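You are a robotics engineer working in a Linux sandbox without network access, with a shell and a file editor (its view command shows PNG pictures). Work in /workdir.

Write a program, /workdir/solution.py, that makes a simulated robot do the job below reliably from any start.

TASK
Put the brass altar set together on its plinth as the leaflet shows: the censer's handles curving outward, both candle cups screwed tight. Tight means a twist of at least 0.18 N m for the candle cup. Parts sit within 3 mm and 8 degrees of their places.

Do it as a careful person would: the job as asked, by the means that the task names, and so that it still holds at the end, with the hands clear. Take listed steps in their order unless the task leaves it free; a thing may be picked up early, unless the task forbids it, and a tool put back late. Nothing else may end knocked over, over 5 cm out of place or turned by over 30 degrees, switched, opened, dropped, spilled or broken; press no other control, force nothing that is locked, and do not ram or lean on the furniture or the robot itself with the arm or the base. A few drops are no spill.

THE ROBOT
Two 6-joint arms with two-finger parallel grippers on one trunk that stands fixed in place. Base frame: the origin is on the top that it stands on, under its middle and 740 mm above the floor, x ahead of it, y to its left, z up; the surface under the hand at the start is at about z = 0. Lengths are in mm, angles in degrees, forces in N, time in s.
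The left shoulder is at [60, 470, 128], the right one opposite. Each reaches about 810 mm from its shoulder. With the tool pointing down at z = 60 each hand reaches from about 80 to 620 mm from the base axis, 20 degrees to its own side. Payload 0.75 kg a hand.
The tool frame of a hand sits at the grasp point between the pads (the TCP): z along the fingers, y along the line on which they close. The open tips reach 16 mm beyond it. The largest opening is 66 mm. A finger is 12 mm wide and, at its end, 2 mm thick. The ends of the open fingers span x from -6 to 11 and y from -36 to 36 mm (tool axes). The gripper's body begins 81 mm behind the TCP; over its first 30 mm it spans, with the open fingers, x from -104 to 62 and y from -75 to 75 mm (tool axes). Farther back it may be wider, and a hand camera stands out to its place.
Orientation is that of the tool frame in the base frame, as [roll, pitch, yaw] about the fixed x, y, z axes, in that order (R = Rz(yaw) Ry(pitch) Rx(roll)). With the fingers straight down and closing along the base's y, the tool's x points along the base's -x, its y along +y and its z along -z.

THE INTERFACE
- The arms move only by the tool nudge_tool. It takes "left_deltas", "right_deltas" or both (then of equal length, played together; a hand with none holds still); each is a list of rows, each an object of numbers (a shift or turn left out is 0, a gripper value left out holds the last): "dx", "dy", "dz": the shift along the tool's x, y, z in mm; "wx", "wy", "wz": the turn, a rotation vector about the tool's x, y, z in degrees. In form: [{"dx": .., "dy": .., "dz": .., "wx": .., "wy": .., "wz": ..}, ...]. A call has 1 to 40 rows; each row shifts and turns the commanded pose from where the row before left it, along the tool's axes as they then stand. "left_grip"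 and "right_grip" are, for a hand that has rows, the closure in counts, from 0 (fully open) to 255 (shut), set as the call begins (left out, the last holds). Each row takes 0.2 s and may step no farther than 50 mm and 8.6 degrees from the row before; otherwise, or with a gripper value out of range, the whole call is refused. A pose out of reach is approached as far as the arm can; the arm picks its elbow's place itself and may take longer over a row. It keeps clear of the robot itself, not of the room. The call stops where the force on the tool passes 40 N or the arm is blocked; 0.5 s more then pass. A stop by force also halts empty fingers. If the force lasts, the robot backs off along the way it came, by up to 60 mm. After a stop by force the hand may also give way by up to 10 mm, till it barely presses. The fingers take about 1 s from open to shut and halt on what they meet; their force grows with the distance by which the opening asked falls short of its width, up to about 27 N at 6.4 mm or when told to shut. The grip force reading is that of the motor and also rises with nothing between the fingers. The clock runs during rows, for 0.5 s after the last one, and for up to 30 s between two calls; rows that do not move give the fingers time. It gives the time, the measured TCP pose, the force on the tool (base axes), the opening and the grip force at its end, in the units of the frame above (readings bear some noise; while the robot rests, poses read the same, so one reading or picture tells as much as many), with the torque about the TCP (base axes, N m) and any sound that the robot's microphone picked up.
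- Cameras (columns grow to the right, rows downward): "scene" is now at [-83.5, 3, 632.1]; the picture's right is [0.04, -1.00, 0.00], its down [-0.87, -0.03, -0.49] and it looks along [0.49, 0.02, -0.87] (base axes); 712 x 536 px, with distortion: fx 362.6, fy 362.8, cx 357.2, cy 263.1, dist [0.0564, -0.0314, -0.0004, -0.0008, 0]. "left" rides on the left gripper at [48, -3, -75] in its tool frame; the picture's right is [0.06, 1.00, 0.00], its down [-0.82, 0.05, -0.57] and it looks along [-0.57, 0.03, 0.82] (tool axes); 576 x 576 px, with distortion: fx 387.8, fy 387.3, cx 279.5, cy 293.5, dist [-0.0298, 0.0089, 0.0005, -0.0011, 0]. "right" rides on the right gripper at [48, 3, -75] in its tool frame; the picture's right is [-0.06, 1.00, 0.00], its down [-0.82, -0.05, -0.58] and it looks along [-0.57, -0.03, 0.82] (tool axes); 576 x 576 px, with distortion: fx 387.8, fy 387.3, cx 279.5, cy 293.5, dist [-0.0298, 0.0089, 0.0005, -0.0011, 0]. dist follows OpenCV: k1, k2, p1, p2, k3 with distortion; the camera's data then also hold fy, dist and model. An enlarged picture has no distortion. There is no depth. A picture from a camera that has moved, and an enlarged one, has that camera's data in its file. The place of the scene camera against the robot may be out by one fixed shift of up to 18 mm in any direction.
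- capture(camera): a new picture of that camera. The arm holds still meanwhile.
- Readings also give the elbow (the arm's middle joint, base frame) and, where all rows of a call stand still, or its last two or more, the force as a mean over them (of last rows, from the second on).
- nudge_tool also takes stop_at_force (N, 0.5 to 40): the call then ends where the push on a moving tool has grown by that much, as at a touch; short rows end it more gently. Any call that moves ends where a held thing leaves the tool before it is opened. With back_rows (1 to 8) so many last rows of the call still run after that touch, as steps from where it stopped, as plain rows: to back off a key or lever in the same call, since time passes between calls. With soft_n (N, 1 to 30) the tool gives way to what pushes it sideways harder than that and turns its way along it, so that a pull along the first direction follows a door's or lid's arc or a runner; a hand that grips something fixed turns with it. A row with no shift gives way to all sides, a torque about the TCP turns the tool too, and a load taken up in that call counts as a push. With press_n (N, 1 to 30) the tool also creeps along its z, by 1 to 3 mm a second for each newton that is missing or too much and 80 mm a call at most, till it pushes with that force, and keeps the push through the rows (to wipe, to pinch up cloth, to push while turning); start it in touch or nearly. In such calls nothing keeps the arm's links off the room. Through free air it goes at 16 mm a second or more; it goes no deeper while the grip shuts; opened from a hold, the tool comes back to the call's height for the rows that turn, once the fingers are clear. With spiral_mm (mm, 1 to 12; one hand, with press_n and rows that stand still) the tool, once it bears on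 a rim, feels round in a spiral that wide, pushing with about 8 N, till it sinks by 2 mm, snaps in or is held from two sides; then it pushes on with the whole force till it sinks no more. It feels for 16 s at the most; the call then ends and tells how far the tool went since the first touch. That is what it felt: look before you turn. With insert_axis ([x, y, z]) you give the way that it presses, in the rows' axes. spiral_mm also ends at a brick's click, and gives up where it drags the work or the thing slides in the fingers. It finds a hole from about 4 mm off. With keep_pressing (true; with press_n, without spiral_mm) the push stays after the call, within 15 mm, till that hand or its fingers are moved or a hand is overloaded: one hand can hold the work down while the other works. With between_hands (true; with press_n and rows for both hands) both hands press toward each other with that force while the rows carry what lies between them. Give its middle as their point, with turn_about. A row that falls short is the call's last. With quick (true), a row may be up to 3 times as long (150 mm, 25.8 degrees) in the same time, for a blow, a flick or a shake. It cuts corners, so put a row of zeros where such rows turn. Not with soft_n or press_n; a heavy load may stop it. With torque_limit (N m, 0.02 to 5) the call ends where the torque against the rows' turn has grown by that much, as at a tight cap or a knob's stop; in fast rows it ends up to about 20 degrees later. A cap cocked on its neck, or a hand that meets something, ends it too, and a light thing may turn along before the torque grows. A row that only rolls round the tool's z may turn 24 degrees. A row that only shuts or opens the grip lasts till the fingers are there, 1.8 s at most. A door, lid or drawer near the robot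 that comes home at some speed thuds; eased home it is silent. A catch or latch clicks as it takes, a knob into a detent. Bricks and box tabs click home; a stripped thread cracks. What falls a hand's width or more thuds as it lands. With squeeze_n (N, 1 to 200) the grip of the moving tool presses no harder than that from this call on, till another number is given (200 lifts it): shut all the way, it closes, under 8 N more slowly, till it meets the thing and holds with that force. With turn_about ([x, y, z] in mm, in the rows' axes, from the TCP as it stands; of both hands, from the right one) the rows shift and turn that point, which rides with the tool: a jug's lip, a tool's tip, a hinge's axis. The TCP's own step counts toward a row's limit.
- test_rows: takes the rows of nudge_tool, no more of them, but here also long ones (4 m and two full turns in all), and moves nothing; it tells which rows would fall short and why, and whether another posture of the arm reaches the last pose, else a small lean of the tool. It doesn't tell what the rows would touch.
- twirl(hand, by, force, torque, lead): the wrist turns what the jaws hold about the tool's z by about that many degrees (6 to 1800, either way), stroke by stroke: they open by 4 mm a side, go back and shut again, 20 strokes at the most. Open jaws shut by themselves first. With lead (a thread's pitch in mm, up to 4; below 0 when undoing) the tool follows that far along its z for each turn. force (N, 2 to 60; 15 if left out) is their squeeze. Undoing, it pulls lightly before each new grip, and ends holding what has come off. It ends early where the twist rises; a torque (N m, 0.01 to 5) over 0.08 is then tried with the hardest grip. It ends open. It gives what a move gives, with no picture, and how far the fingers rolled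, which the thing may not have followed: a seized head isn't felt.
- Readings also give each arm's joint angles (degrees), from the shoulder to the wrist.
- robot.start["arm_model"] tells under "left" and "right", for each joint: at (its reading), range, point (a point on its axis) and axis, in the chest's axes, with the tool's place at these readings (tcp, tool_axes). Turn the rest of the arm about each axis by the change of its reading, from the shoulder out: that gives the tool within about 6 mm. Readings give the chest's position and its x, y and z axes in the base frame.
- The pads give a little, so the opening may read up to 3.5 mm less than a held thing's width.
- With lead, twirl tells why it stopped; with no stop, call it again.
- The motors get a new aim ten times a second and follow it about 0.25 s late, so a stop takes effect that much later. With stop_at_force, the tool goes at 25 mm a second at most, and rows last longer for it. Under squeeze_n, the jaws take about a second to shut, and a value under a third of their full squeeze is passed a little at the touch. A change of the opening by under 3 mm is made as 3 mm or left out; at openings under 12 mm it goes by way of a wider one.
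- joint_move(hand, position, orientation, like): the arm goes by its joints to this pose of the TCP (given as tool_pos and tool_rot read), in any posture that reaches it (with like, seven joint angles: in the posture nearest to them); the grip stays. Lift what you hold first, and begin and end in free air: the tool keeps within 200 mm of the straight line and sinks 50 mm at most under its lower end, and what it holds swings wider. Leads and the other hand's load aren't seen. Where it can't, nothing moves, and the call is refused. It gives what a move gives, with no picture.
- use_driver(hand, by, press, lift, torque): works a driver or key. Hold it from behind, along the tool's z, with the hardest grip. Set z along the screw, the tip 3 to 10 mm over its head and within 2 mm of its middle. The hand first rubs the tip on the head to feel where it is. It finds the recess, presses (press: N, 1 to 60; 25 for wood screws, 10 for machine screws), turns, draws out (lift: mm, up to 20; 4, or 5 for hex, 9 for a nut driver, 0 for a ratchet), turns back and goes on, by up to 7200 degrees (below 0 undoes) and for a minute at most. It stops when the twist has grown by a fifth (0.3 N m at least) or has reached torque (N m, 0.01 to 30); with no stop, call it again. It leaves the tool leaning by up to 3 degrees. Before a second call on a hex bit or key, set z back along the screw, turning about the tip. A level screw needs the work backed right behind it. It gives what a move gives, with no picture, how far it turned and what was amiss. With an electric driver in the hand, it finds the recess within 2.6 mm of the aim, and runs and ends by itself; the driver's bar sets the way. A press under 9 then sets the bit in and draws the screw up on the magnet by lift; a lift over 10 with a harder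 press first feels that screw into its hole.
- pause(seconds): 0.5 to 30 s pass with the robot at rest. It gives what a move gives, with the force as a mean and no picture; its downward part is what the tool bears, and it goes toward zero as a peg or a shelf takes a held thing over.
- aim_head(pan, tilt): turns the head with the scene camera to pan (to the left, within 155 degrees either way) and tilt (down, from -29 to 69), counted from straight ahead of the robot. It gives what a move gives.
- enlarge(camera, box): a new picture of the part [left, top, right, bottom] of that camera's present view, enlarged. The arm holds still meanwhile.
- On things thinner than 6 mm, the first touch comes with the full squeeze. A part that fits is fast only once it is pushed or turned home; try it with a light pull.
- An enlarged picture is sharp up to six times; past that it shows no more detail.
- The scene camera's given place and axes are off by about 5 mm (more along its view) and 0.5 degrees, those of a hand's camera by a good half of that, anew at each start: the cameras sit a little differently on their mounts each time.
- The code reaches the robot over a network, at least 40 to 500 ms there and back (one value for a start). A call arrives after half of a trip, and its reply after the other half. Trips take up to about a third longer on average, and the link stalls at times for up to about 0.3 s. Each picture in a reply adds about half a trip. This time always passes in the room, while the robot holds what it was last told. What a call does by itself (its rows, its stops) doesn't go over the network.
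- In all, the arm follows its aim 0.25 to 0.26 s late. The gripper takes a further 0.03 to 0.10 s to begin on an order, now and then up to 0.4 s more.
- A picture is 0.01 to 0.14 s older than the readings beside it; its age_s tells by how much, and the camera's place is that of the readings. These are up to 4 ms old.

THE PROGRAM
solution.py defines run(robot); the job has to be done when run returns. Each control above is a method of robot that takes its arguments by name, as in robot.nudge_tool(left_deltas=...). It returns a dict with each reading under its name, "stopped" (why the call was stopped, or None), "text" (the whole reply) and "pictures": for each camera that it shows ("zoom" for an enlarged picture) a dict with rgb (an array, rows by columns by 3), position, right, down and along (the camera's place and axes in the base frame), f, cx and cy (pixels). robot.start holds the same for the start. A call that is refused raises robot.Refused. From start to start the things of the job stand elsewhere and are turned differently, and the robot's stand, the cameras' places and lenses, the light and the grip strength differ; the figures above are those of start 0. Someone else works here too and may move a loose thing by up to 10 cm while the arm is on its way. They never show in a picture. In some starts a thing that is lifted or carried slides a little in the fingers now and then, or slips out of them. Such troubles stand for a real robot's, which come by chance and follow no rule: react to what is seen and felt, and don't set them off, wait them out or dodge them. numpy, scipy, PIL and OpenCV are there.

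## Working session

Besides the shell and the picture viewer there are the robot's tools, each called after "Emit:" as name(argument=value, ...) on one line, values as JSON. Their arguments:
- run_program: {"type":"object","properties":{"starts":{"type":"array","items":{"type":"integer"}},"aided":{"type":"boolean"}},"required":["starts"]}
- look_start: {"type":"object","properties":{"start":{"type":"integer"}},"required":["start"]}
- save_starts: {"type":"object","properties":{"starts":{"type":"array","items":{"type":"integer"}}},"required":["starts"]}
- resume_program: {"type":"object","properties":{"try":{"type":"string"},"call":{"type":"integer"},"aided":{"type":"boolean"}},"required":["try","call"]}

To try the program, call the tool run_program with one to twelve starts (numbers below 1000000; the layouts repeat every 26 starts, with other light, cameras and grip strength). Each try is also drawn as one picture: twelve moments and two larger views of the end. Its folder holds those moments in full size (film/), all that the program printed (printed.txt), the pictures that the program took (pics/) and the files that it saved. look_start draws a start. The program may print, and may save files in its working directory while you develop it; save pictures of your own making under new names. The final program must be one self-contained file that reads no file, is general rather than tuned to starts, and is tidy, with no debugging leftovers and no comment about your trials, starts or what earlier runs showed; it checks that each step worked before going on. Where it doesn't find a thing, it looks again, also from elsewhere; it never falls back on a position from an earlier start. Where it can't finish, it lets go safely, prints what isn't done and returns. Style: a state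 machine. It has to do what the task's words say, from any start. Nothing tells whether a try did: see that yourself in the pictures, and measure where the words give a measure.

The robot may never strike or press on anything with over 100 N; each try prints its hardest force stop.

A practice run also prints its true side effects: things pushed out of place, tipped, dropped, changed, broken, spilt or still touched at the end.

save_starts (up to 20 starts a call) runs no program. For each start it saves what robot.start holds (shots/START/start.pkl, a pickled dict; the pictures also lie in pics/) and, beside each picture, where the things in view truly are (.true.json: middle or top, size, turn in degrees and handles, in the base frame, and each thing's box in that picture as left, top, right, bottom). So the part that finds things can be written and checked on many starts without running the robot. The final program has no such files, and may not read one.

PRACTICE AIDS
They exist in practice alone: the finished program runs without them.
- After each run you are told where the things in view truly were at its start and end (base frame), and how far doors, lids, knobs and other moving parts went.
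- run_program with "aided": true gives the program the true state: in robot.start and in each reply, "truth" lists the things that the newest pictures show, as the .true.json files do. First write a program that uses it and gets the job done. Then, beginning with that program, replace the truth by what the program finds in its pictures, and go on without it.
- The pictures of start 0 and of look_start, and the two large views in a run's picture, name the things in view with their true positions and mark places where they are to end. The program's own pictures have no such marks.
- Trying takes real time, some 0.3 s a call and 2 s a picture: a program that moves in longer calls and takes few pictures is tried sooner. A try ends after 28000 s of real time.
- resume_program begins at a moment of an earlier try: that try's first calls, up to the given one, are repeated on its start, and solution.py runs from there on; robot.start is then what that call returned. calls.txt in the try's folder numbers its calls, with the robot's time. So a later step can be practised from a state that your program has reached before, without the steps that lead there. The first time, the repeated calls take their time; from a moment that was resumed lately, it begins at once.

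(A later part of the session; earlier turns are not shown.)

View /workdir/runs/003_start2/film.png

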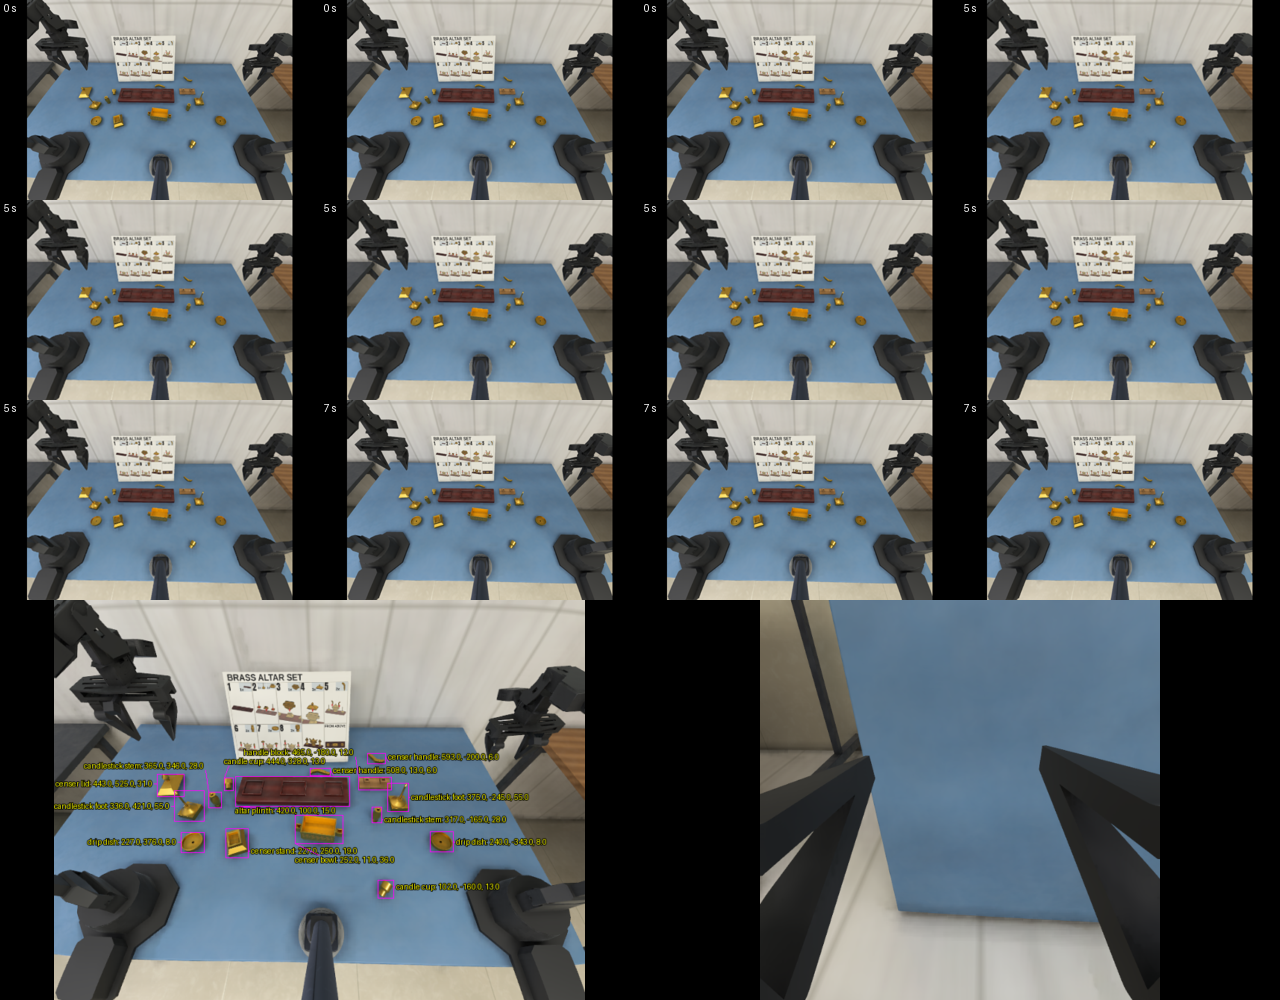

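```bash
cd /workdir/runs/003_start2; python3 - <<'E'
from PIL import Image
W=Image.new('RGB',(712*3,539*2))
for j in range(2):
    for i in range(3):
        W.paste(Image.open(f'leaf_{j}{i}.png'),(712*i,539*j))
W.save('/tmp/leaf.png')
W=Image.new('RGB',(712*3,539*2))
for k,n in enumerate(['a','b','c','d','e','leaf_all']):
    W.paste(Image.open(f'{n}.png'),(712*(k%3),539*(k//3)))
W.save('/tmp/parts.png')
E
```

```text
(no output)
```

View /tmp/leaf.png

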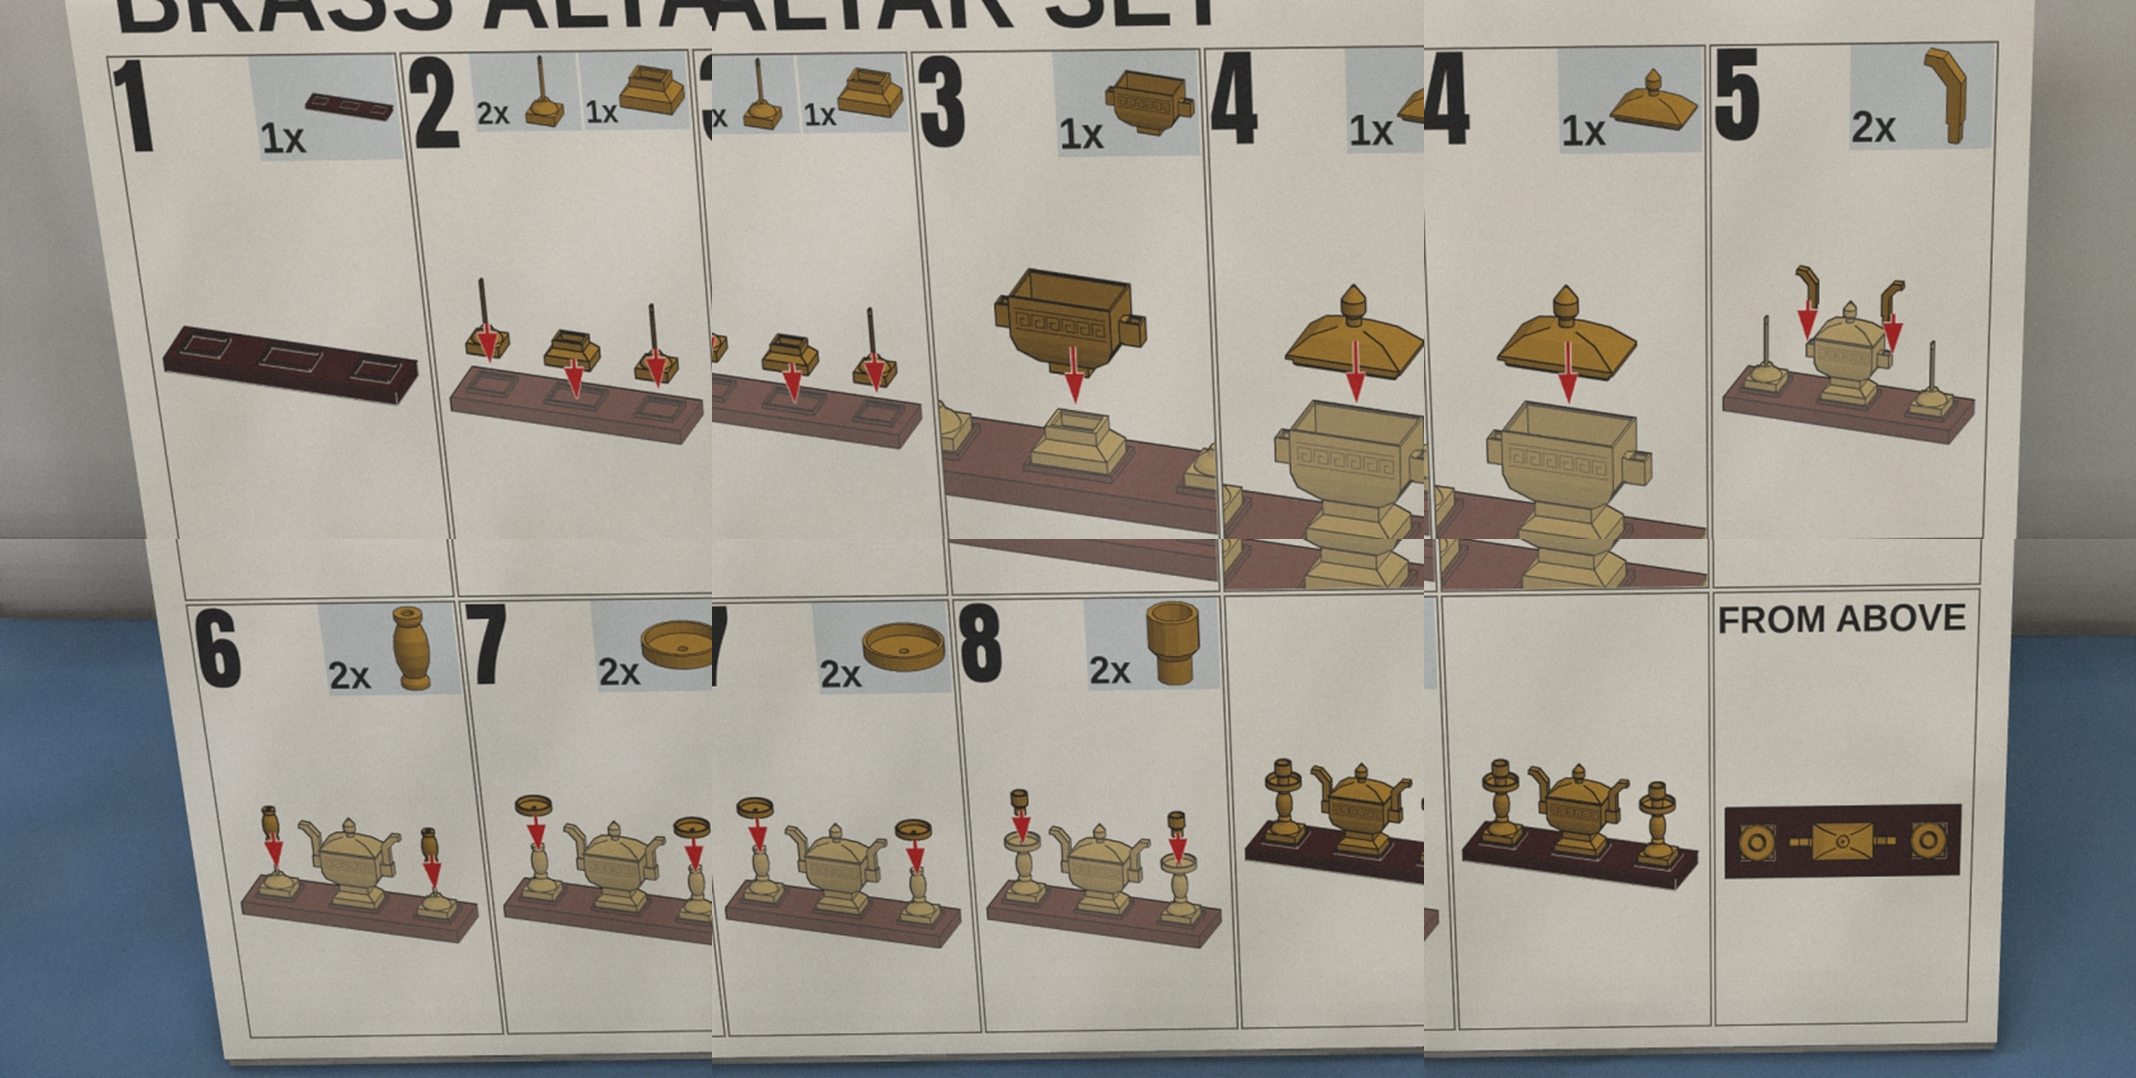

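View /tmp/parts.png

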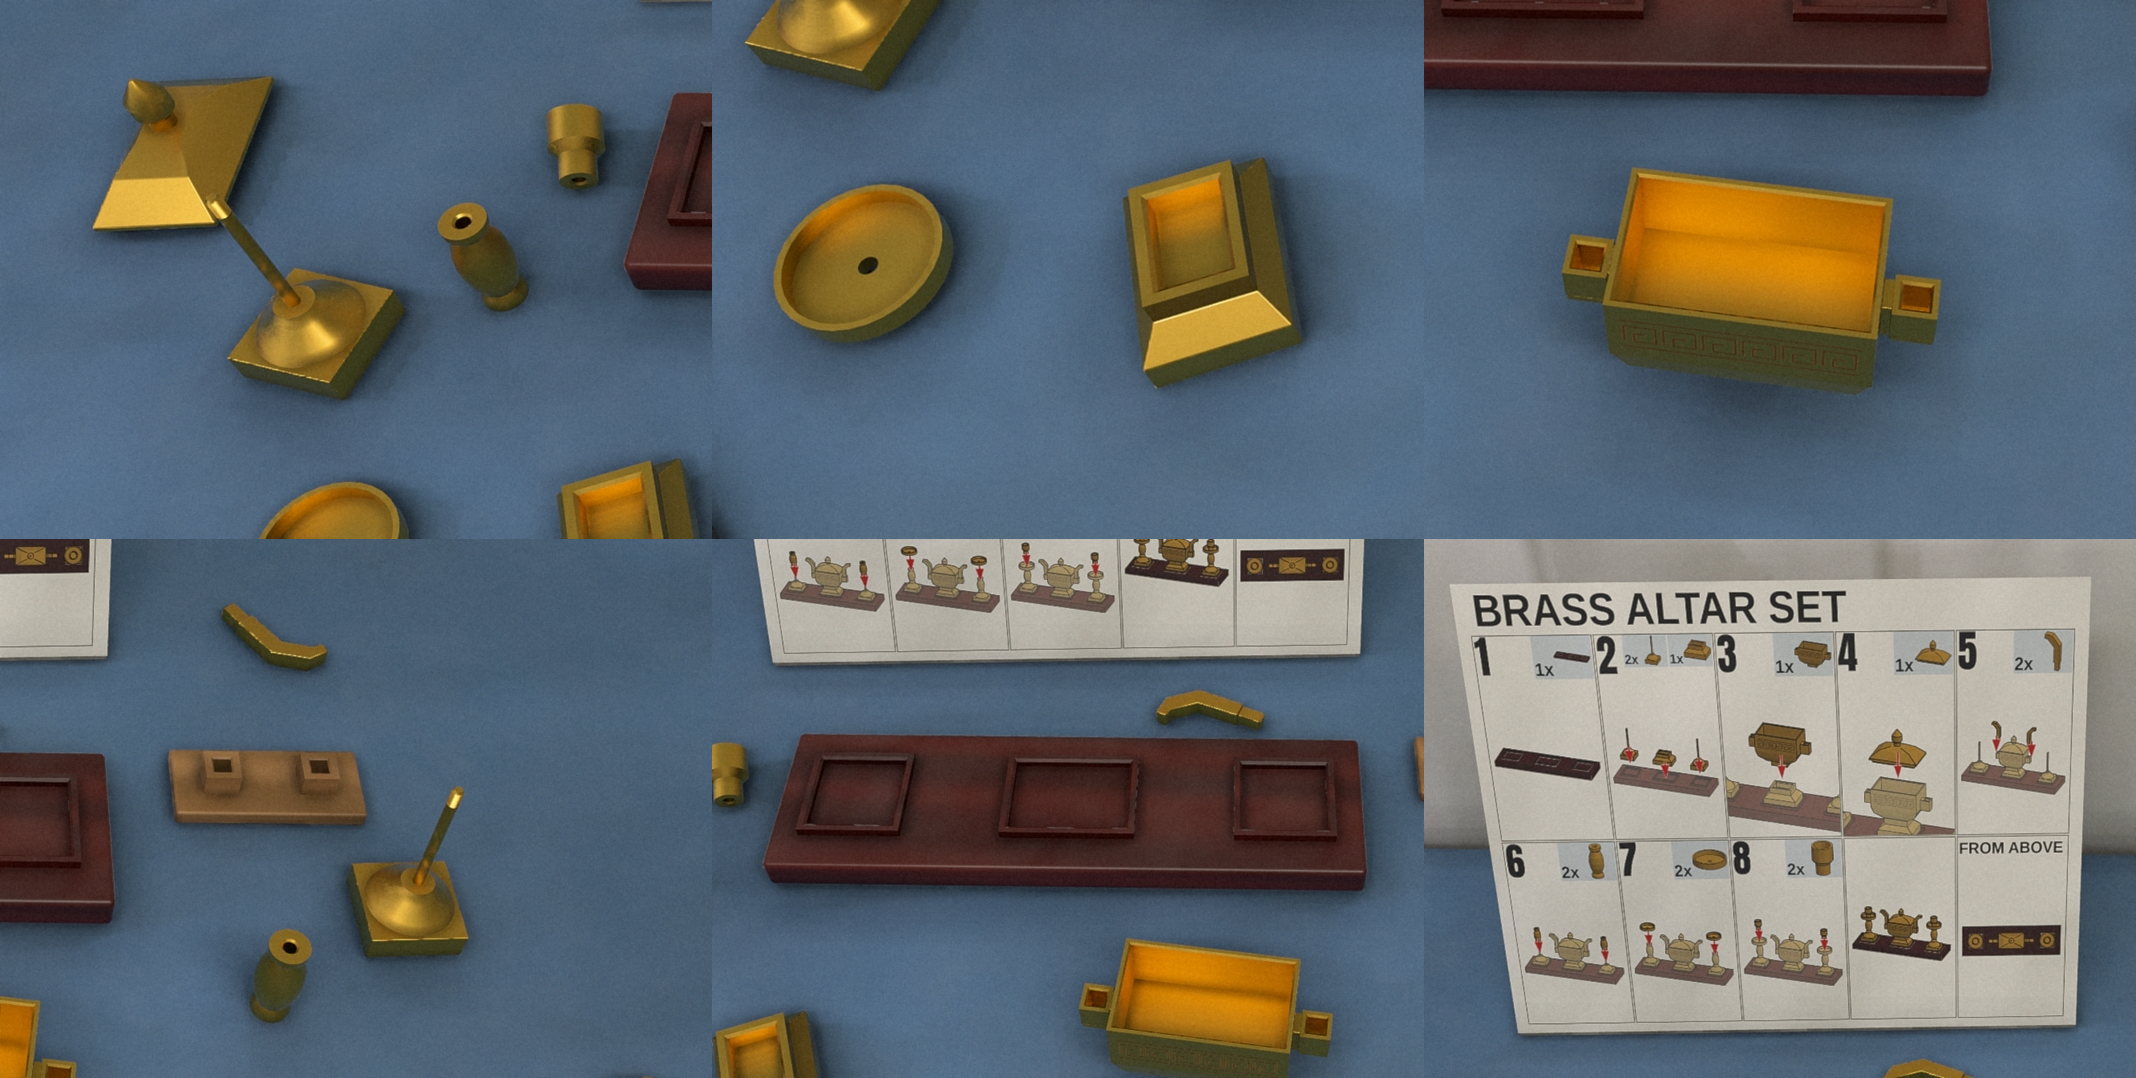

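```bash
cd /workdir; python3 - <<'E'
import json, pickle, numpy as np, cv2
W=np.full((4*460,7*300+0,3),255,np.uint8)
W=np.full((5*330,6*420,3),255,np.uint8)
col={'altar plinth':(60,20,120),'censer stand':(0,150,255),'censer bowl':(0,200,200),'censer lid':(0,200,0),'censer handle':(255,0,0),'candlestick foot':(0,0,255),'candlestick stem':(255,0,255),'drip dish':(150,150,0),'candle cup':(0,0,0),'handle block':(100,140,180),'altar set leaflet':(180,180,180)}
for s in range(26):
    t=json.load(open(f'shots/{s}/pics/000_scene.true.json'))['things']
    st=pickle.load(open(f'shots/{s}/start.pkl','rb'))
    ox,oy=(s%6)*420+210,(s//6)*330+290
    P=lambda x,y:(int(ox-y*0.35),int(oy-x*0.35))
    cv2.putText(W,str(s),(ox-200,oy-260),0,0.8,(0,0,0),2)
    for h in('left','right'):
        p=st['arm_model'][h]['point'][0]
        cv2.circle(W,P(p[0],p[1]),15,(0,0,0),2)
        cv2.circle(W,P(p[0],p[1]),int(650*.35),(220,220,220),1)
    cv2.circle(W,P(0,0),8,(0,0,0),2)
    for o in t:
        c=np.array(o['centre'][:2]);a=np.radians(o['yaw']);sx,sy=o['size'][:2]
        if o['name']=='censer handle': sx,sy=69,25
        if o['name']=='candle cup': sx,sy=36,27
        R=np.array([[np.cos(a),-np.sin(a)],[np.sin(a),np.cos(a)]])
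        pts=[P(*(c+R@np.array(v))) for v in[(sx/2,sy/2),(-sx/2,sy/2),(-sx/2,-sy/2),(sx/2,-sy/2)]]
        cv2.polylines(W,[np.array(pts)],True,col[o['name']],2)
    g={o['name']:o for o in t}
    print(s,'plinth',g['altar plinth']['centre'],g['altar plinth']['yaw'],'block',g['handle block']['centre'],g['handle block']['yaw'],'leaf',g.get('altar set leaflet',{}).get('centre'),'sh',st['arm_model']['left']['point'][1],st['arm_model']['right']['point'][1],st['chest position'],st['head pan, tilt'],st['pictures']['scene']['position'],st['left_tool_pos'],st['right_tool_pos'])
cv2.imwrite('/tmp/lay.png',W)
E
```

```text
0 plinth [420.0, 100.0, 15.0] -90.0 block [465.0, -180.0, 12.0] -90.0 leaf [659.0, 61.0, 133.0] sh [60.0, 470.0, 0.0] [60.0, -470.0, 0.0] [-0.2, -0.0, 128.0] [2.2, 60.6] [-83.5   3.  632.1] [388.5, 410.1, 297.5] [350.5, -47.7, 216.4]
1 plinth [433.0, 61.0, 15.0] -89.0 block [415.0, -230.0, 12.0] -90.0 leaf [616.0, 52.0, 133.0] sh [60.0, 470.0, 0.0] [60.0, -470.0, 0.0] [-0.1, -0.1, 127.9] [-1.0, 67.2] [-93.8  -1.1 623.9] [355.4, 405.0, 311.3] [290.0, -9.1, 217.4]
2 plinth [420.0, 100.0, 15.0] -90.0 block [465.0, -180.0, 12.0] -90.0 leaf None sh [60.0, 470.0, 0.0] [60.0, -470.0, 0.0] [0.1, -0.1, 128.3] [0.6, 53.4] [-73.4   0.9 642.4] [308.2, 340.2, 335.0] [395.7, -469.7, 204.6]
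3 plinth [403.0, 135.0, 15.0] -89.0 block [465.0, -130.0, 12.0] -90.0 leaf None sh [60.0, 470.0, 0.0] [60.0, -470.0, 0.0] [-0.0, 0.2, 128.0] [7.5, 58.2] [-80.7  10.5 635.3] [275.9, 416.4, 314.3] [395.8, -470.3, 204.4]
4 plinth [454.0, 97.0, 15.0] -89.0 block [406.0, -183.0, 12.0] -90.0 leaf None sh [60.0, 470.0, 0.0] [60.0, -470.0, 0.0] [-0.0, 0.2, 127.9] [9.9, 52.9] [-74.1  14.9 643.1] [314.9, 415.1, 347.7] [395.6, -469.3, 204.5]
5 plinth [419.0, 122.0, 15.0] -93.0 block [465.0, -180.0, 12.0] -90.0 leaf None sh [60.0, 470.0, 0.0] [60.0, -470.0, 0.0] [-0.1, -0.1, 128.1] [8.1, 56.1] [-77.9  11.6 638.3] [309.2, 400.8, 312.8] [396.0, -469.3, 205.0]
6 plinth [344.0, 121.0, 15.0] -94.0 block [400.0, -169.0, 12.0] -74.0 leaf [567.0, 155.0, 133.0] sh [60.0, 470.0, 0.0] [60.0, -470.0, 0.0] [0.0, 0.1, 128.0] [6.3, 63.6] [-88.5   7.9 628.1] [376.9, 437.9, 302.6] [290.1, -1.6, 215.6]
7 plinth [292.0, 133.0, 15.0] -83.0 block [365.0, -180.0, 12.0] -90.0 leaf [549.0, 100.0, 133.0] sh [60.0, 470.0, 0.0] [60.0, -470.0, 0.0] [-0.1, -0.1, 127.9] [7.1, 60.4] [-83.8   9.5 632.4] [314.4, 327.0, 337.8] [395.7, -469.9, 204.9]
8 plinth [423.0, 119.0, 15.0] 89.0 block [465.0, -180.0, 12.0] -90.0 leaf None sh [60.0, 470.0, 0.0] [60.0, -470.0, 0.0] [-0.0, -0.0, 127.9] [17.4, 55.7] [-80.3  24.9 639. ] [296.1, 354.6, 341.7] [396.0, -469.2, 204.6]
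9 plinth [456.0, 125.0, 15.0] -86.0 block [465.0, -180.0, 12.0] -90.0 leaf None sh [60.0, 470.0, 0.0] [60.0, -470.0, 0.0] [-0.1, 0.1, 128.2] [11.1, 59.8] [-83.7  15.1 633.2] [353.5, 399.2, 266.7] [396.1, -470.8, 204.4]
10 plinth [425.0, 89.0, 15.0] -90.0 block [465.0, -180.0, 12.0] -90.0 leaf [631.0, 94.0, 133.0] sh [60.0, 470.0, 0.0] [60.0, -470.0, 0.0] [0.0, -0.1, 128.2] [13.6, 58.5] [-82.6  18.7 635. ] [370.9, 412.1, 240.3] [289.6, -16.0, 237.5]
11 plinth [388.0, 91.0, 15.0] -93.0 block [456.0, -231.0, 12.0] -91.0 leaf None sh [60.0, 470.0, 0.0] [60.0, -470.0, 0.0] [-0.0, 0.0, 128.1] [11.1, 53.9] [-75.7  16.6 641.6] [297.8, 369.2, 333.9] [395.7, -470.1, 204.3]
12 plinth [454.0, 77.0, 15.0] -89.0 block [465.0, -180.0, 12.0] -90.0 leaf None sh [60.0, 470.0, 0.0] [60.0, -470.0, 0.0] [0.1, -0.2, 128.0] [5.6, 58.3] [-80.5   7.8 635.2] [331.7, 389.3, 297.1] [397.0, -470.6, 292.6]
13 plinth [357.0, 159.0, 15.0] -93.0 block [415.0, -130.0, 12.0] -90.0 leaf [602.0, 135.0, 133.0] sh [60.0, 470.0, 0.0] [60.0, -470.0, 0.0] [-0.2, -0.1, 128.0] [7.8, 63.0] [-87.7   9.9 629. ] [314.4, 315.1, 305.1] [290.1, 0.6, 216.0]
14 plinth [423.0, 97.0, 15.0] -91.0 block [465.0, -180.0, 12.0] -90.0 leaf [652.0, 90.0, 133.0] sh [60.0, 470.0, 0.0] [60.0, -470.0, 0.0] [0.2, -0.1, 127.9] [18.5, 62.5] [-90.2  23.3 629.6] [290.9, 354.1, 279.2] [289.4, -11.0, 216.9]
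15 plinth [381.0, 119.0, 15.0] -93.0 block [465.0, -180.0, 12.0] -90.0 leaf [671.0, 109.0, 133.0] sh [60.0, 470.0, 0.0] [60.0, -470.0, 0.0] [0.1, -0.1, 128.1] [3.6, 56.7] [-78.    5.2 637.5] [315.8, 275.2, 312.4] [289.2, -16.1, 218.2]
16 plinth [418.0, 17.0, 15.0] -88.0 block [465.0, -280.0, 12.0] -90.0 leaf [637.0, 8.0, 133.0] sh [60.0, 470.0, 0.0] [60.0, -470.0, 0.0] [-0.0, 0.0, 128.1] [2.3, 61.6] [-85.1   3.  630.7] [354.1, 222.6, 218.7] [345.9, -77.1, 217.1]
17 plinth [407.0, 112.0, 15.0] -89.0 block [465.0, -180.0, 12.0] -90.0 leaf None sh [60.0, 470.0, 0.0] [60.0, -470.0, 0.0] [-0.0, 0.1, 127.7] [3.8, 56.2] [-77.3   5.5 638.2] [315.3, 340.7, 249.5] [395.9, -469.5, 204.5]
18 plinth [361.0, 119.0, 15.0] -95.0 block [365.0, -180.0, 12.0] -90.0 leaf [554.0, 69.0, 133.0] sh [60.0, 470.0, 0.0] [60.0, -470.0, 0.0] [0.0, -0.1, 128.2] [11.4, 66.4] [-93.9  13.3 624.8] [313.0, 345.2, 266.6] [395.9, -469.4, 205.2]
19 plinth [390.0, 51.0, 15.0] -93.0 block [415.0, -230.0, 12.0] -90.0 leaf [623.0, -6.0, 133.0] sh [60.0, 470.0, 0.0] [60.0, -470.0, 0.0] [0.0, 0.0, 127.8] [-2.3, 54.7] [-75.2  -3.4 640.3] [332.6, 407.4, 289.2] [290.1, -1.5, 215.8]
20 plinth [418.0, 97.0, 15.0] -90.0 block [465.0, -180.0, 12.0] -90.0 leaf None sh [60.0, 470.0, 0.0] [60.0, -470.0, 0.0] [0.0, -0.0, 127.9] [10.4, 60.6] [-84.7  13.9 632.1] [341.3, 419.6, 261.1] [409.6, -569.8, 205.6]
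21 plinth [459.0, 68.0, 15.0] -94.0 block [465.0, -230.0, 12.0] -90.0 leaf [668.0, 78.0, 133.0] sh [60.0, 470.0, 0.0] [60.0, -470.0, 0.0] [-0.2, -0.1, 128.1] [12.9, 58.3] [-82.2  17.8 635.2] [290.4, 301.5, 293.0] [352.3, -38.4, 216.8]
22 plinth [404.0, 135.0, 15.0] -93.0 block [465.0, -180.0, 12.0] -90.0 leaf [666.0, 128.0, 133.0] sh [60.0, 470.0, 0.0] [60.0, -470.0, 0.0] [-0.2, 0.1, 128.1] [9.8, 65.6] [-92.1  11.7 625.7] [344.9, 406.7, 265.8] [289.5, -7.7, 216.6]
23 plinth [399.0, 158.0, 15.0] -96.0 block [415.0, -130.0, 12.0] -90.0 leaf [596.0, 136.0, 133.0] sh [60.0, 470.0, 0.0] [60.0, -470.0, 0.0] [0.1, -0.0, 128.0] [7.3, 62.5] [-86.9   9.4 629.6] [316.7, 403.8, 239.8] [395.8, -469.5, 204.4]
24 plinth [455.0, 95.0, 15.0] -98.0 block [465.0, -180.0, 12.0] -90.0 leaf None sh [60.0, 470.0, 0.0] [60.0, -470.0, 0.0] [0.1, -0.2, 127.9] [10.3, 57.3] [-80.   14.5 636.7] [312.1, 486.1, 245.6] [396.3, -470.0, 204.7]
25 plinth [370.0, 50.0, 15.0] -90.0 block [415.0, -230.0, 12.0] -90.0 leaf [607.0, 42.0, 133.0] sh [60.0, 470.0, 0.0] [60.0, -470.0, 0.0] [-0.1, -0.2, 127.8] [11.7, 57.2] [-80.2  16.5 636.8] [281.7, 215.4, 319.2] [351.6, -42.1, 216.9]
```

View /tmp/lay.png

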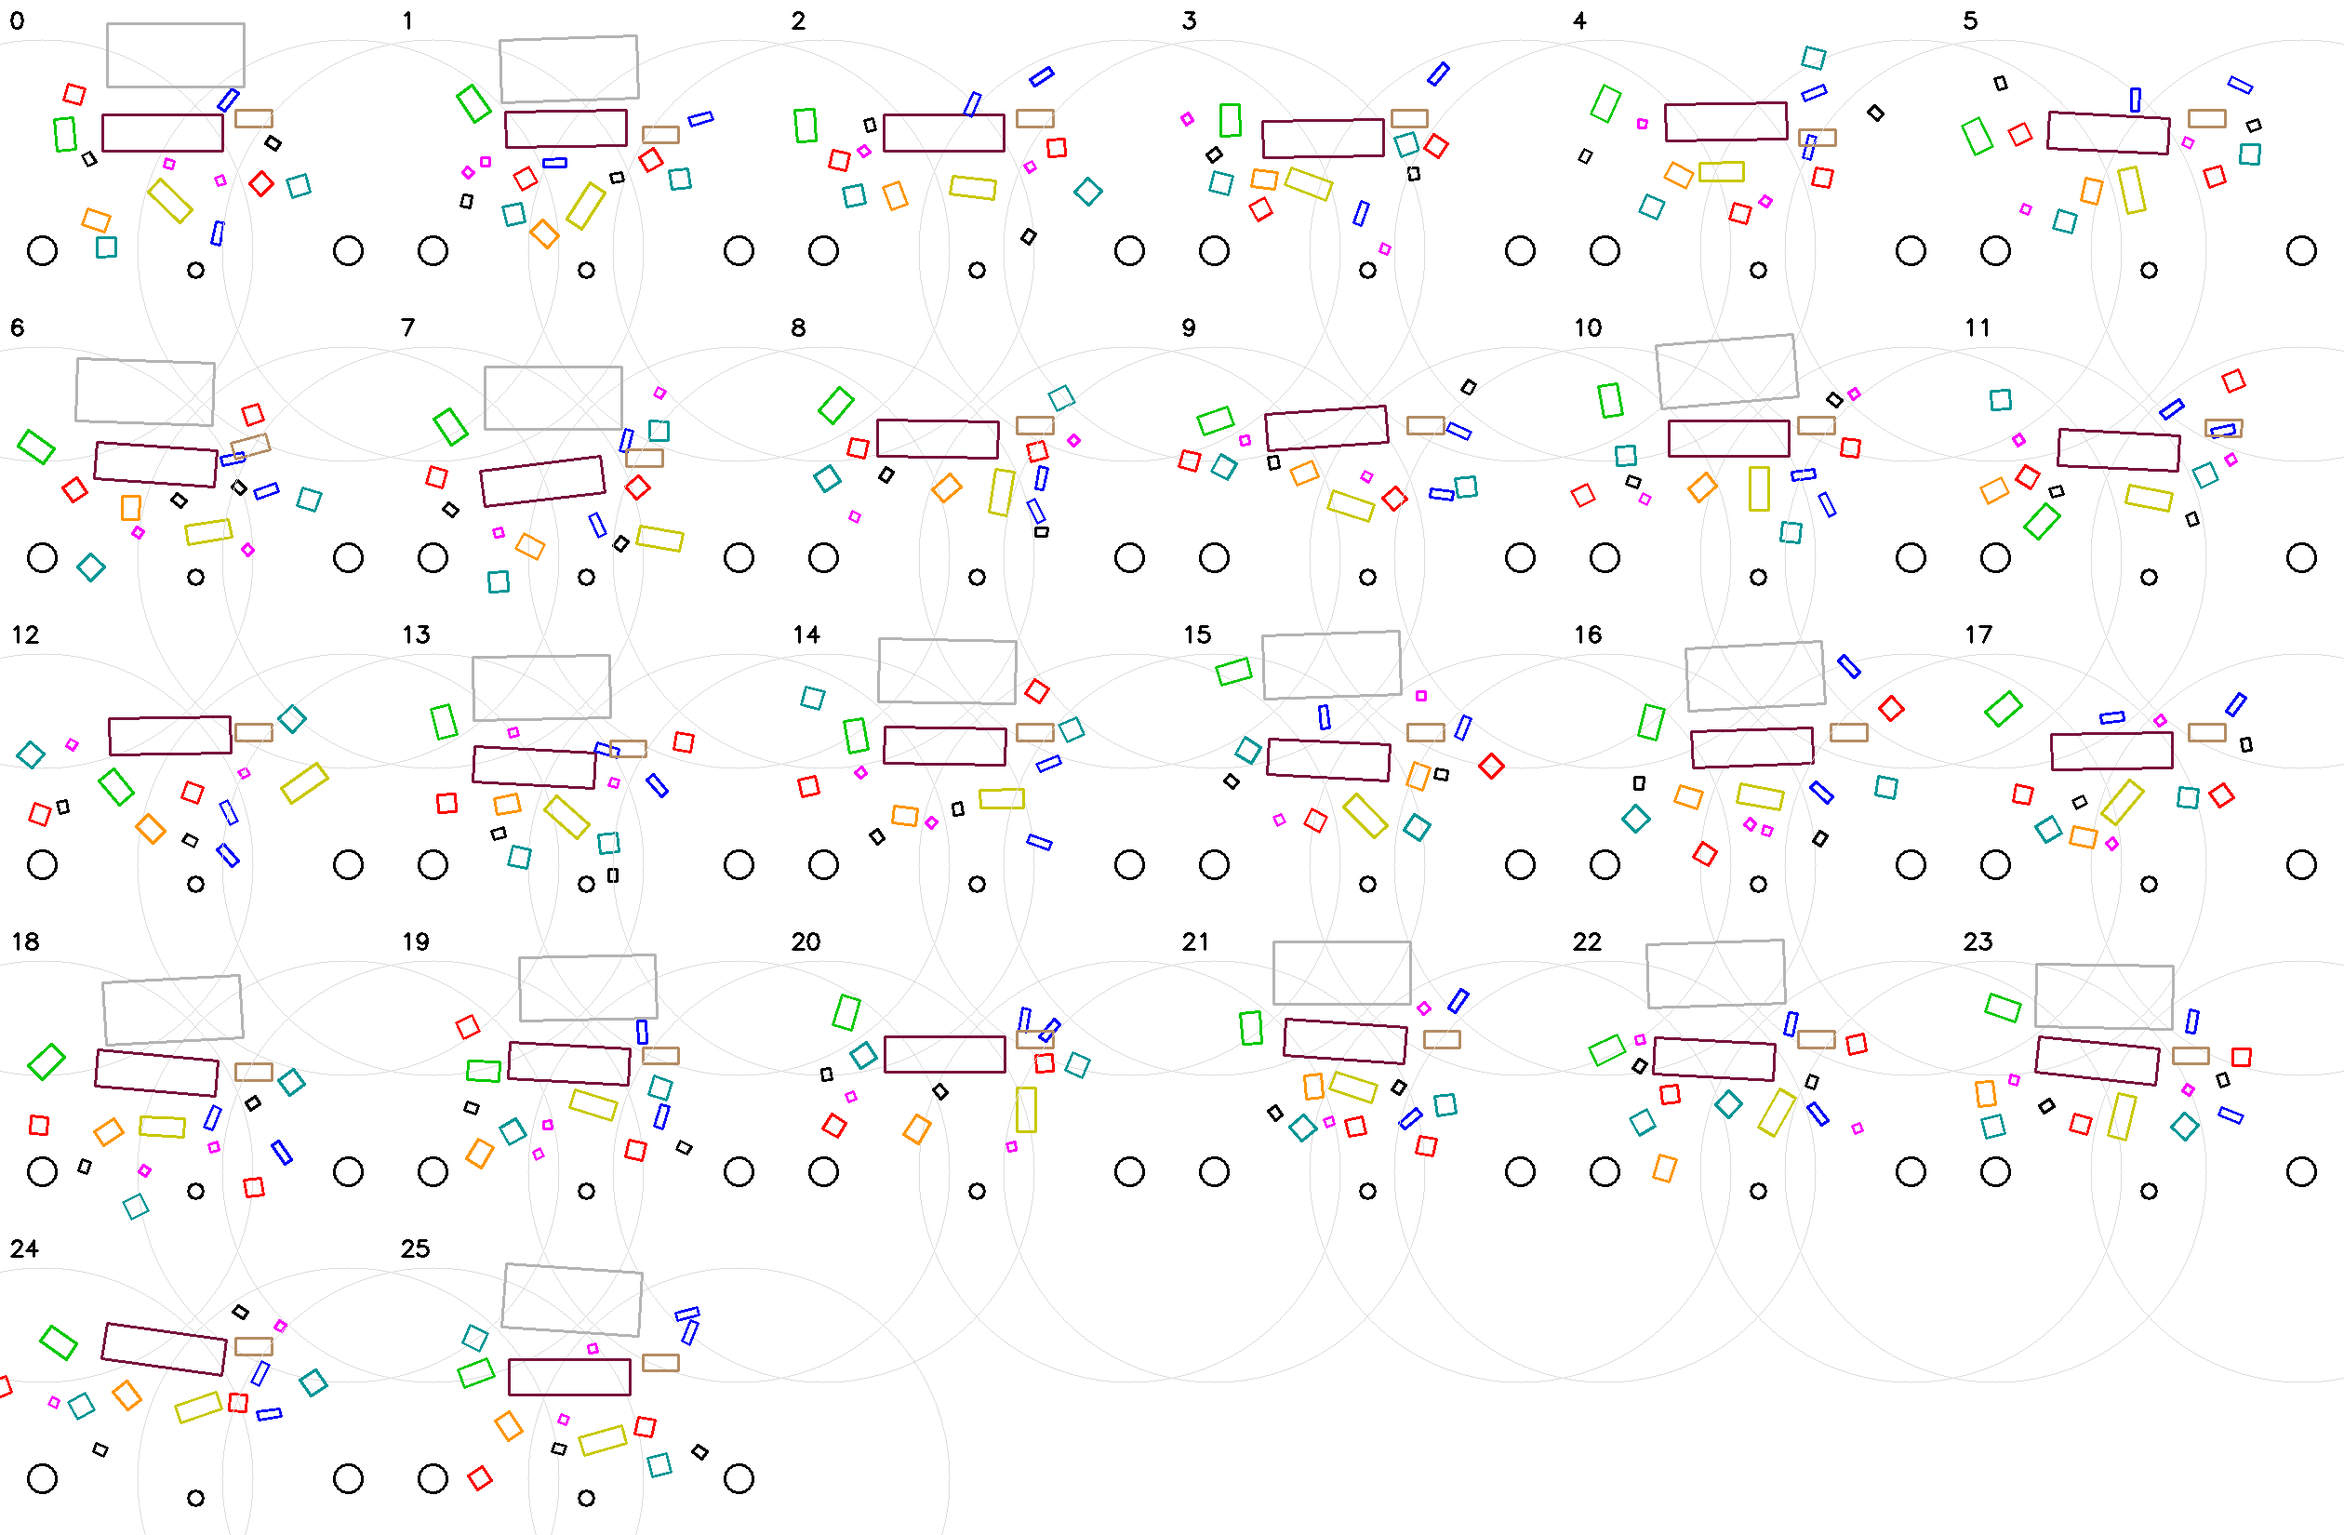

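```bash
cd /workdir; python3 - <<'E'
import json, pickle, numpy as np, cv2
from PIL import Image
W=Image.new('RGB',(400*5,400*2))
for k,s in enumerate([4,6,7,11,13,20,19,22,25,0]):
    t=json.load(open(f'shots/{s}/pics/000_scene.true.json'))['things']
    for o in t:
        if 'handle' in o['name']: print(s,o['name'],o['centre'],o['yaw'],o['tilt'],o['foot_top_z'])
        if o['name']=='handle block': b=o['box']
    cx,cy=(b[0]+b[2])//2,(b[1]+b[3])//2
    W.paste(Image.open(f'shots/{s}/pics/000_scene.png').crop((cx-60,cy-60,cx+60,cy+60)).resize((400,400),Image.BICUBIC),(400*(k%5),400*(k//5)))
W.save('/tmp/x.png')
for s in range(26):
    t=json.load(open(f'shots/{s}/pics/000_scene.true.json'))['things']
    for o in t:
        if o['foot_top_z'][0] not in (0,-4): print('off',s,o)
E
```

```text
4 censer handle [543.0, -173.0, 6.0] -68.0 90 [0.0, 12.0]
4 censer handle [376.0, -159.0, 12.0] -14.0 90 [0.0, 24.0]
4 handle block [406.0, -183.0, 12.0] -90.0 0 [0.0, 24.0]
6 censer handle [263.0, -219.0, 6.0] -71.0 90 [0.0, 12.0]
6 censer handle [361.0, -116.0, 6.0] -78.0 90 [0.0, 12.0]
6 handle block [400.0, -169.0, 12.0] -74.0 0 [0.0, 24.0]
7 censer handle [417.0, -124.0, 6.0] -14.0 90 [0.0, 12.0]
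7 censer handle [159.0, -36.0, 6.0] 25.0 90 [0.0, 12.0]
7 handle block [365.0, -180.0, 12.0] -90.0 0 [0.0, 24.0]
11 censer handle [514.0, -72.0, 6.0] 126.0 90 [0.0, 12.0]
11 censer handle [447.0, -229.0, 16.0] 102.0 90 [10.0, 22.0]
11 handle block [456.0, -231.0, 12.0] -91.0 0 [0.0, 24.0]
13 censer handle [410.0, -65.0, 6.0] -107.0 90 [0.0, 12.0]
13 censer handle [301.0, -219.0, 6.0] 41.0 90 [0.0, 12.0]
13 handle block [415.0, -130.0, 12.0] -90.0 0 [0.0, 24.0]
20 censer handle [492.0, -225.0, 16.0] -40.0 90 [10.0, 22.0]
20 censer handle [524.0, -147.0, 6.0] 170.0 90 [0.0, 12.0]
20 handle block [465.0, -180.0, 12.0] -90.0 0 [0.0, 24.0]
19 censer handle [487.0, -173.0, 6.0] -178.0 90 [0.0, 12.0]
19 censer handle [228.0, -233.0, 6.0] 163.0 90 [0.0, 12.0]
19 handle block [415.0, -230.0, 12.0] -90.0 0 [0.0, 24.0]
22 censer handle [236.0, -184.0, 6.0] 39.0 90 [0.0, 12.0]
22 censer handle [512.0, -101.0, 6.0] -12.0 90 [0.0, 12.0]
22 handle block [465.0, -180.0, 12.0] -90.0 0 [0.0, 24.0]
25 censer handle [564.0, -311.0, 6.0] -76.0 90 [0.0, 12.0]
25 censer handle [508.0, -320.0, 6.0] 159.0 90 [0.0, 12.0]
25 handle block [415.0, -230.0, 12.0] -90.0 0 [0.0, 24.0]
0 censer handle [522.0, -101.0, 6.0] 143.0 90 [0.0, 12.0]
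0 censer handle [112.0, -69.0, 6.0] 169.0 90 [0.0, 12.0]
0 handle block [465.0, -180.0, 12.0] -90.0 0 [0.0, 24.0]
off 11 {'name': 'censer handle', 'centre': [447.0, -229.0, 16.0], 'size': [32.0, 12.0, 69.0], 'yaw': 102.0, 'tilt': 90, 'foot_top_z': [10.0, 22.0], 'box': [508, 241, 533, 270]}
off 20 {'name': 'censer handle', 'centre': [492.0, -225.0, 16.0], 'size': [32.0, 12.0, 69.0], 'yaw': -40.0, 'tilt': 90, 'foot_top_z': [10.0, 22.0], 'box': [499, 177, 535, 197]}
```

View /tmp/x.png

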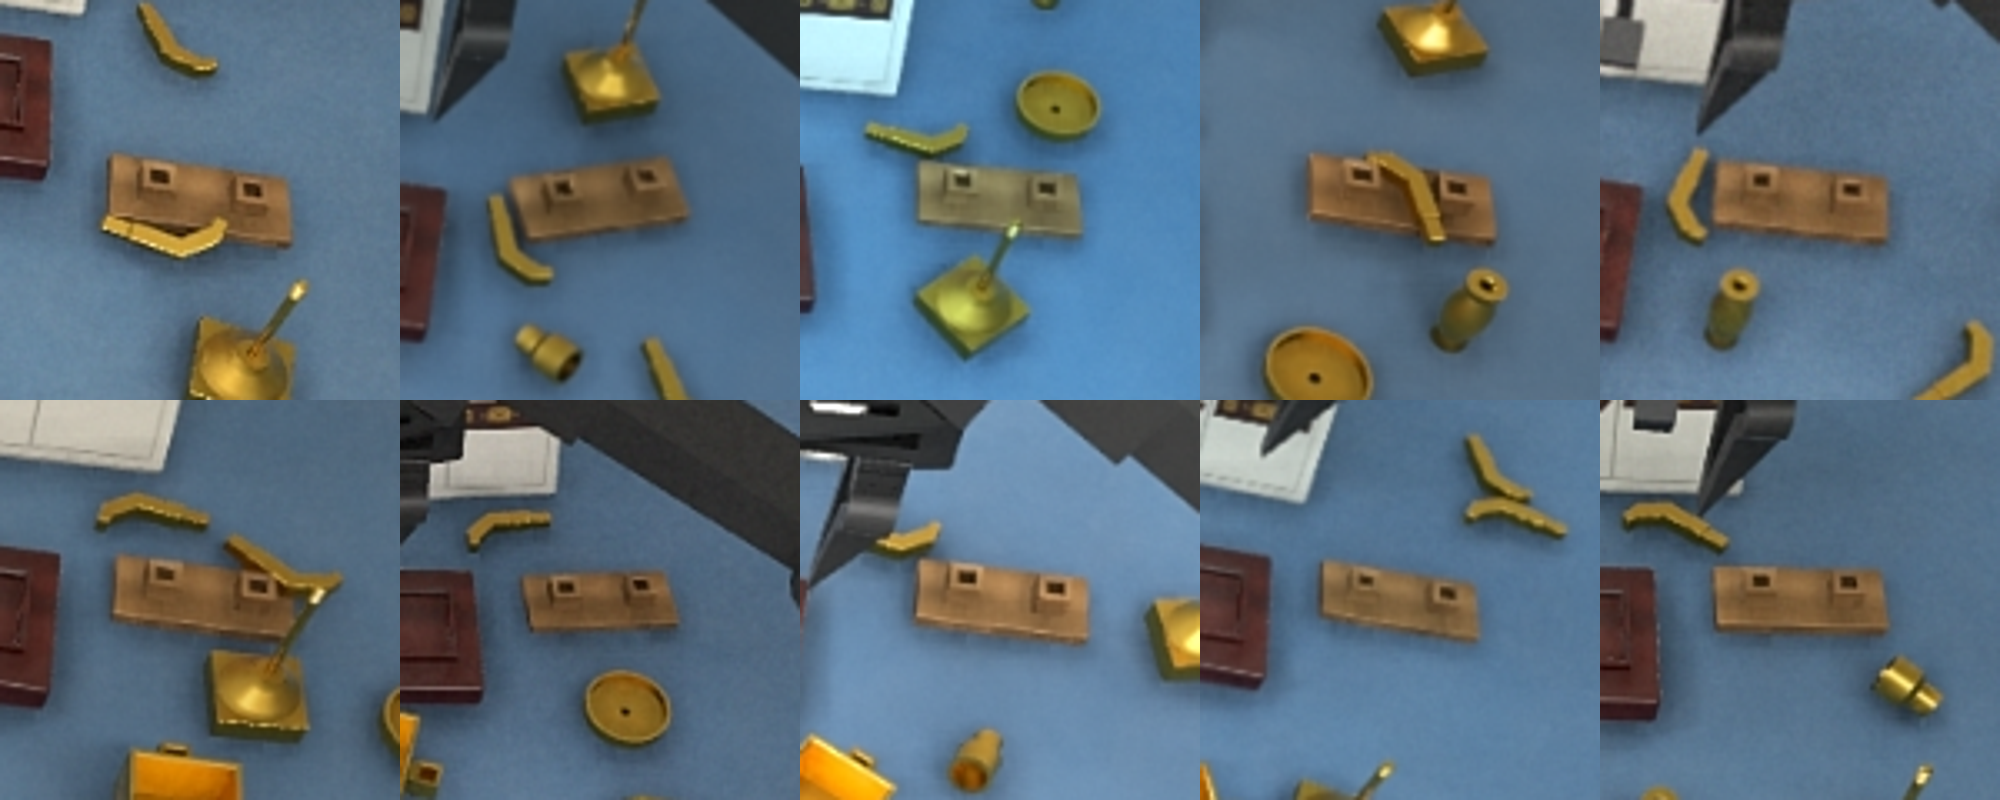

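```bash
mkdir -p /workdir/dev; cd /workdir; cat > dev/hello.py <<'E'
X=5
E
cat > solution.py <<'E'
import numpy as np, json, time, os, sys
def run(robot):
    print(os.getcwd(), os.cpu_count(), np.__version__)
    try:
        sys.path.insert(0,'/workdir/dev'); import hello; print('import ok',hello.X)
    except Exception as e: print('no import',e)
    def show(tag,r,t0):
        print(tag,'%.1fs'%(time.time()-t0),r['clock'],r['left_tool_pos'],r['left_tool_rot'],r['left_joint angles'],r['left_force'],r['stopped'],list(r.get('pictures',{})))
    def n(tag,rows,**k):
        t0=time.time(); r=robot.nudge_tool(left_deltas=rows,**k); show(tag,r,t0); return r
    show('start',robot.start,time.time())
    r=n('zero',[{}]); print(r['text']); print(list(r))
    n('zero',[{}])
    n('down',[{'dz':25}]*4)
    n('zero',[{}]); n('zero',[{}]); n('zero',[{}]*5)
    for i in range(8): n('dz+1',[{'dz':1}])
    for i in range(12): n('dz-1',[{'dz':-1}])
    for i in range(8): n('dy+1',[{'dy':1}])
    for i in range(12): n('dy-1',[{'dy':-1}])
    for i in range(8): n('dx+1',[{'dx':1}])
    for i in range(12): n('dx-1',[{'dx':-1}])
    t0=time.time(); r=robot.capture(camera='left'); show('cap',r,t0) if 'left_tool_pos' in r else print(list(r),time.time()-t0)
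    r=robot.test_rows(left_deltas=[{'dx':-400}]); print(r)
    t0=time.time(); r=robot.pause(seconds=1); show('pause',r,t0)
E
```

```text
(no output)
```

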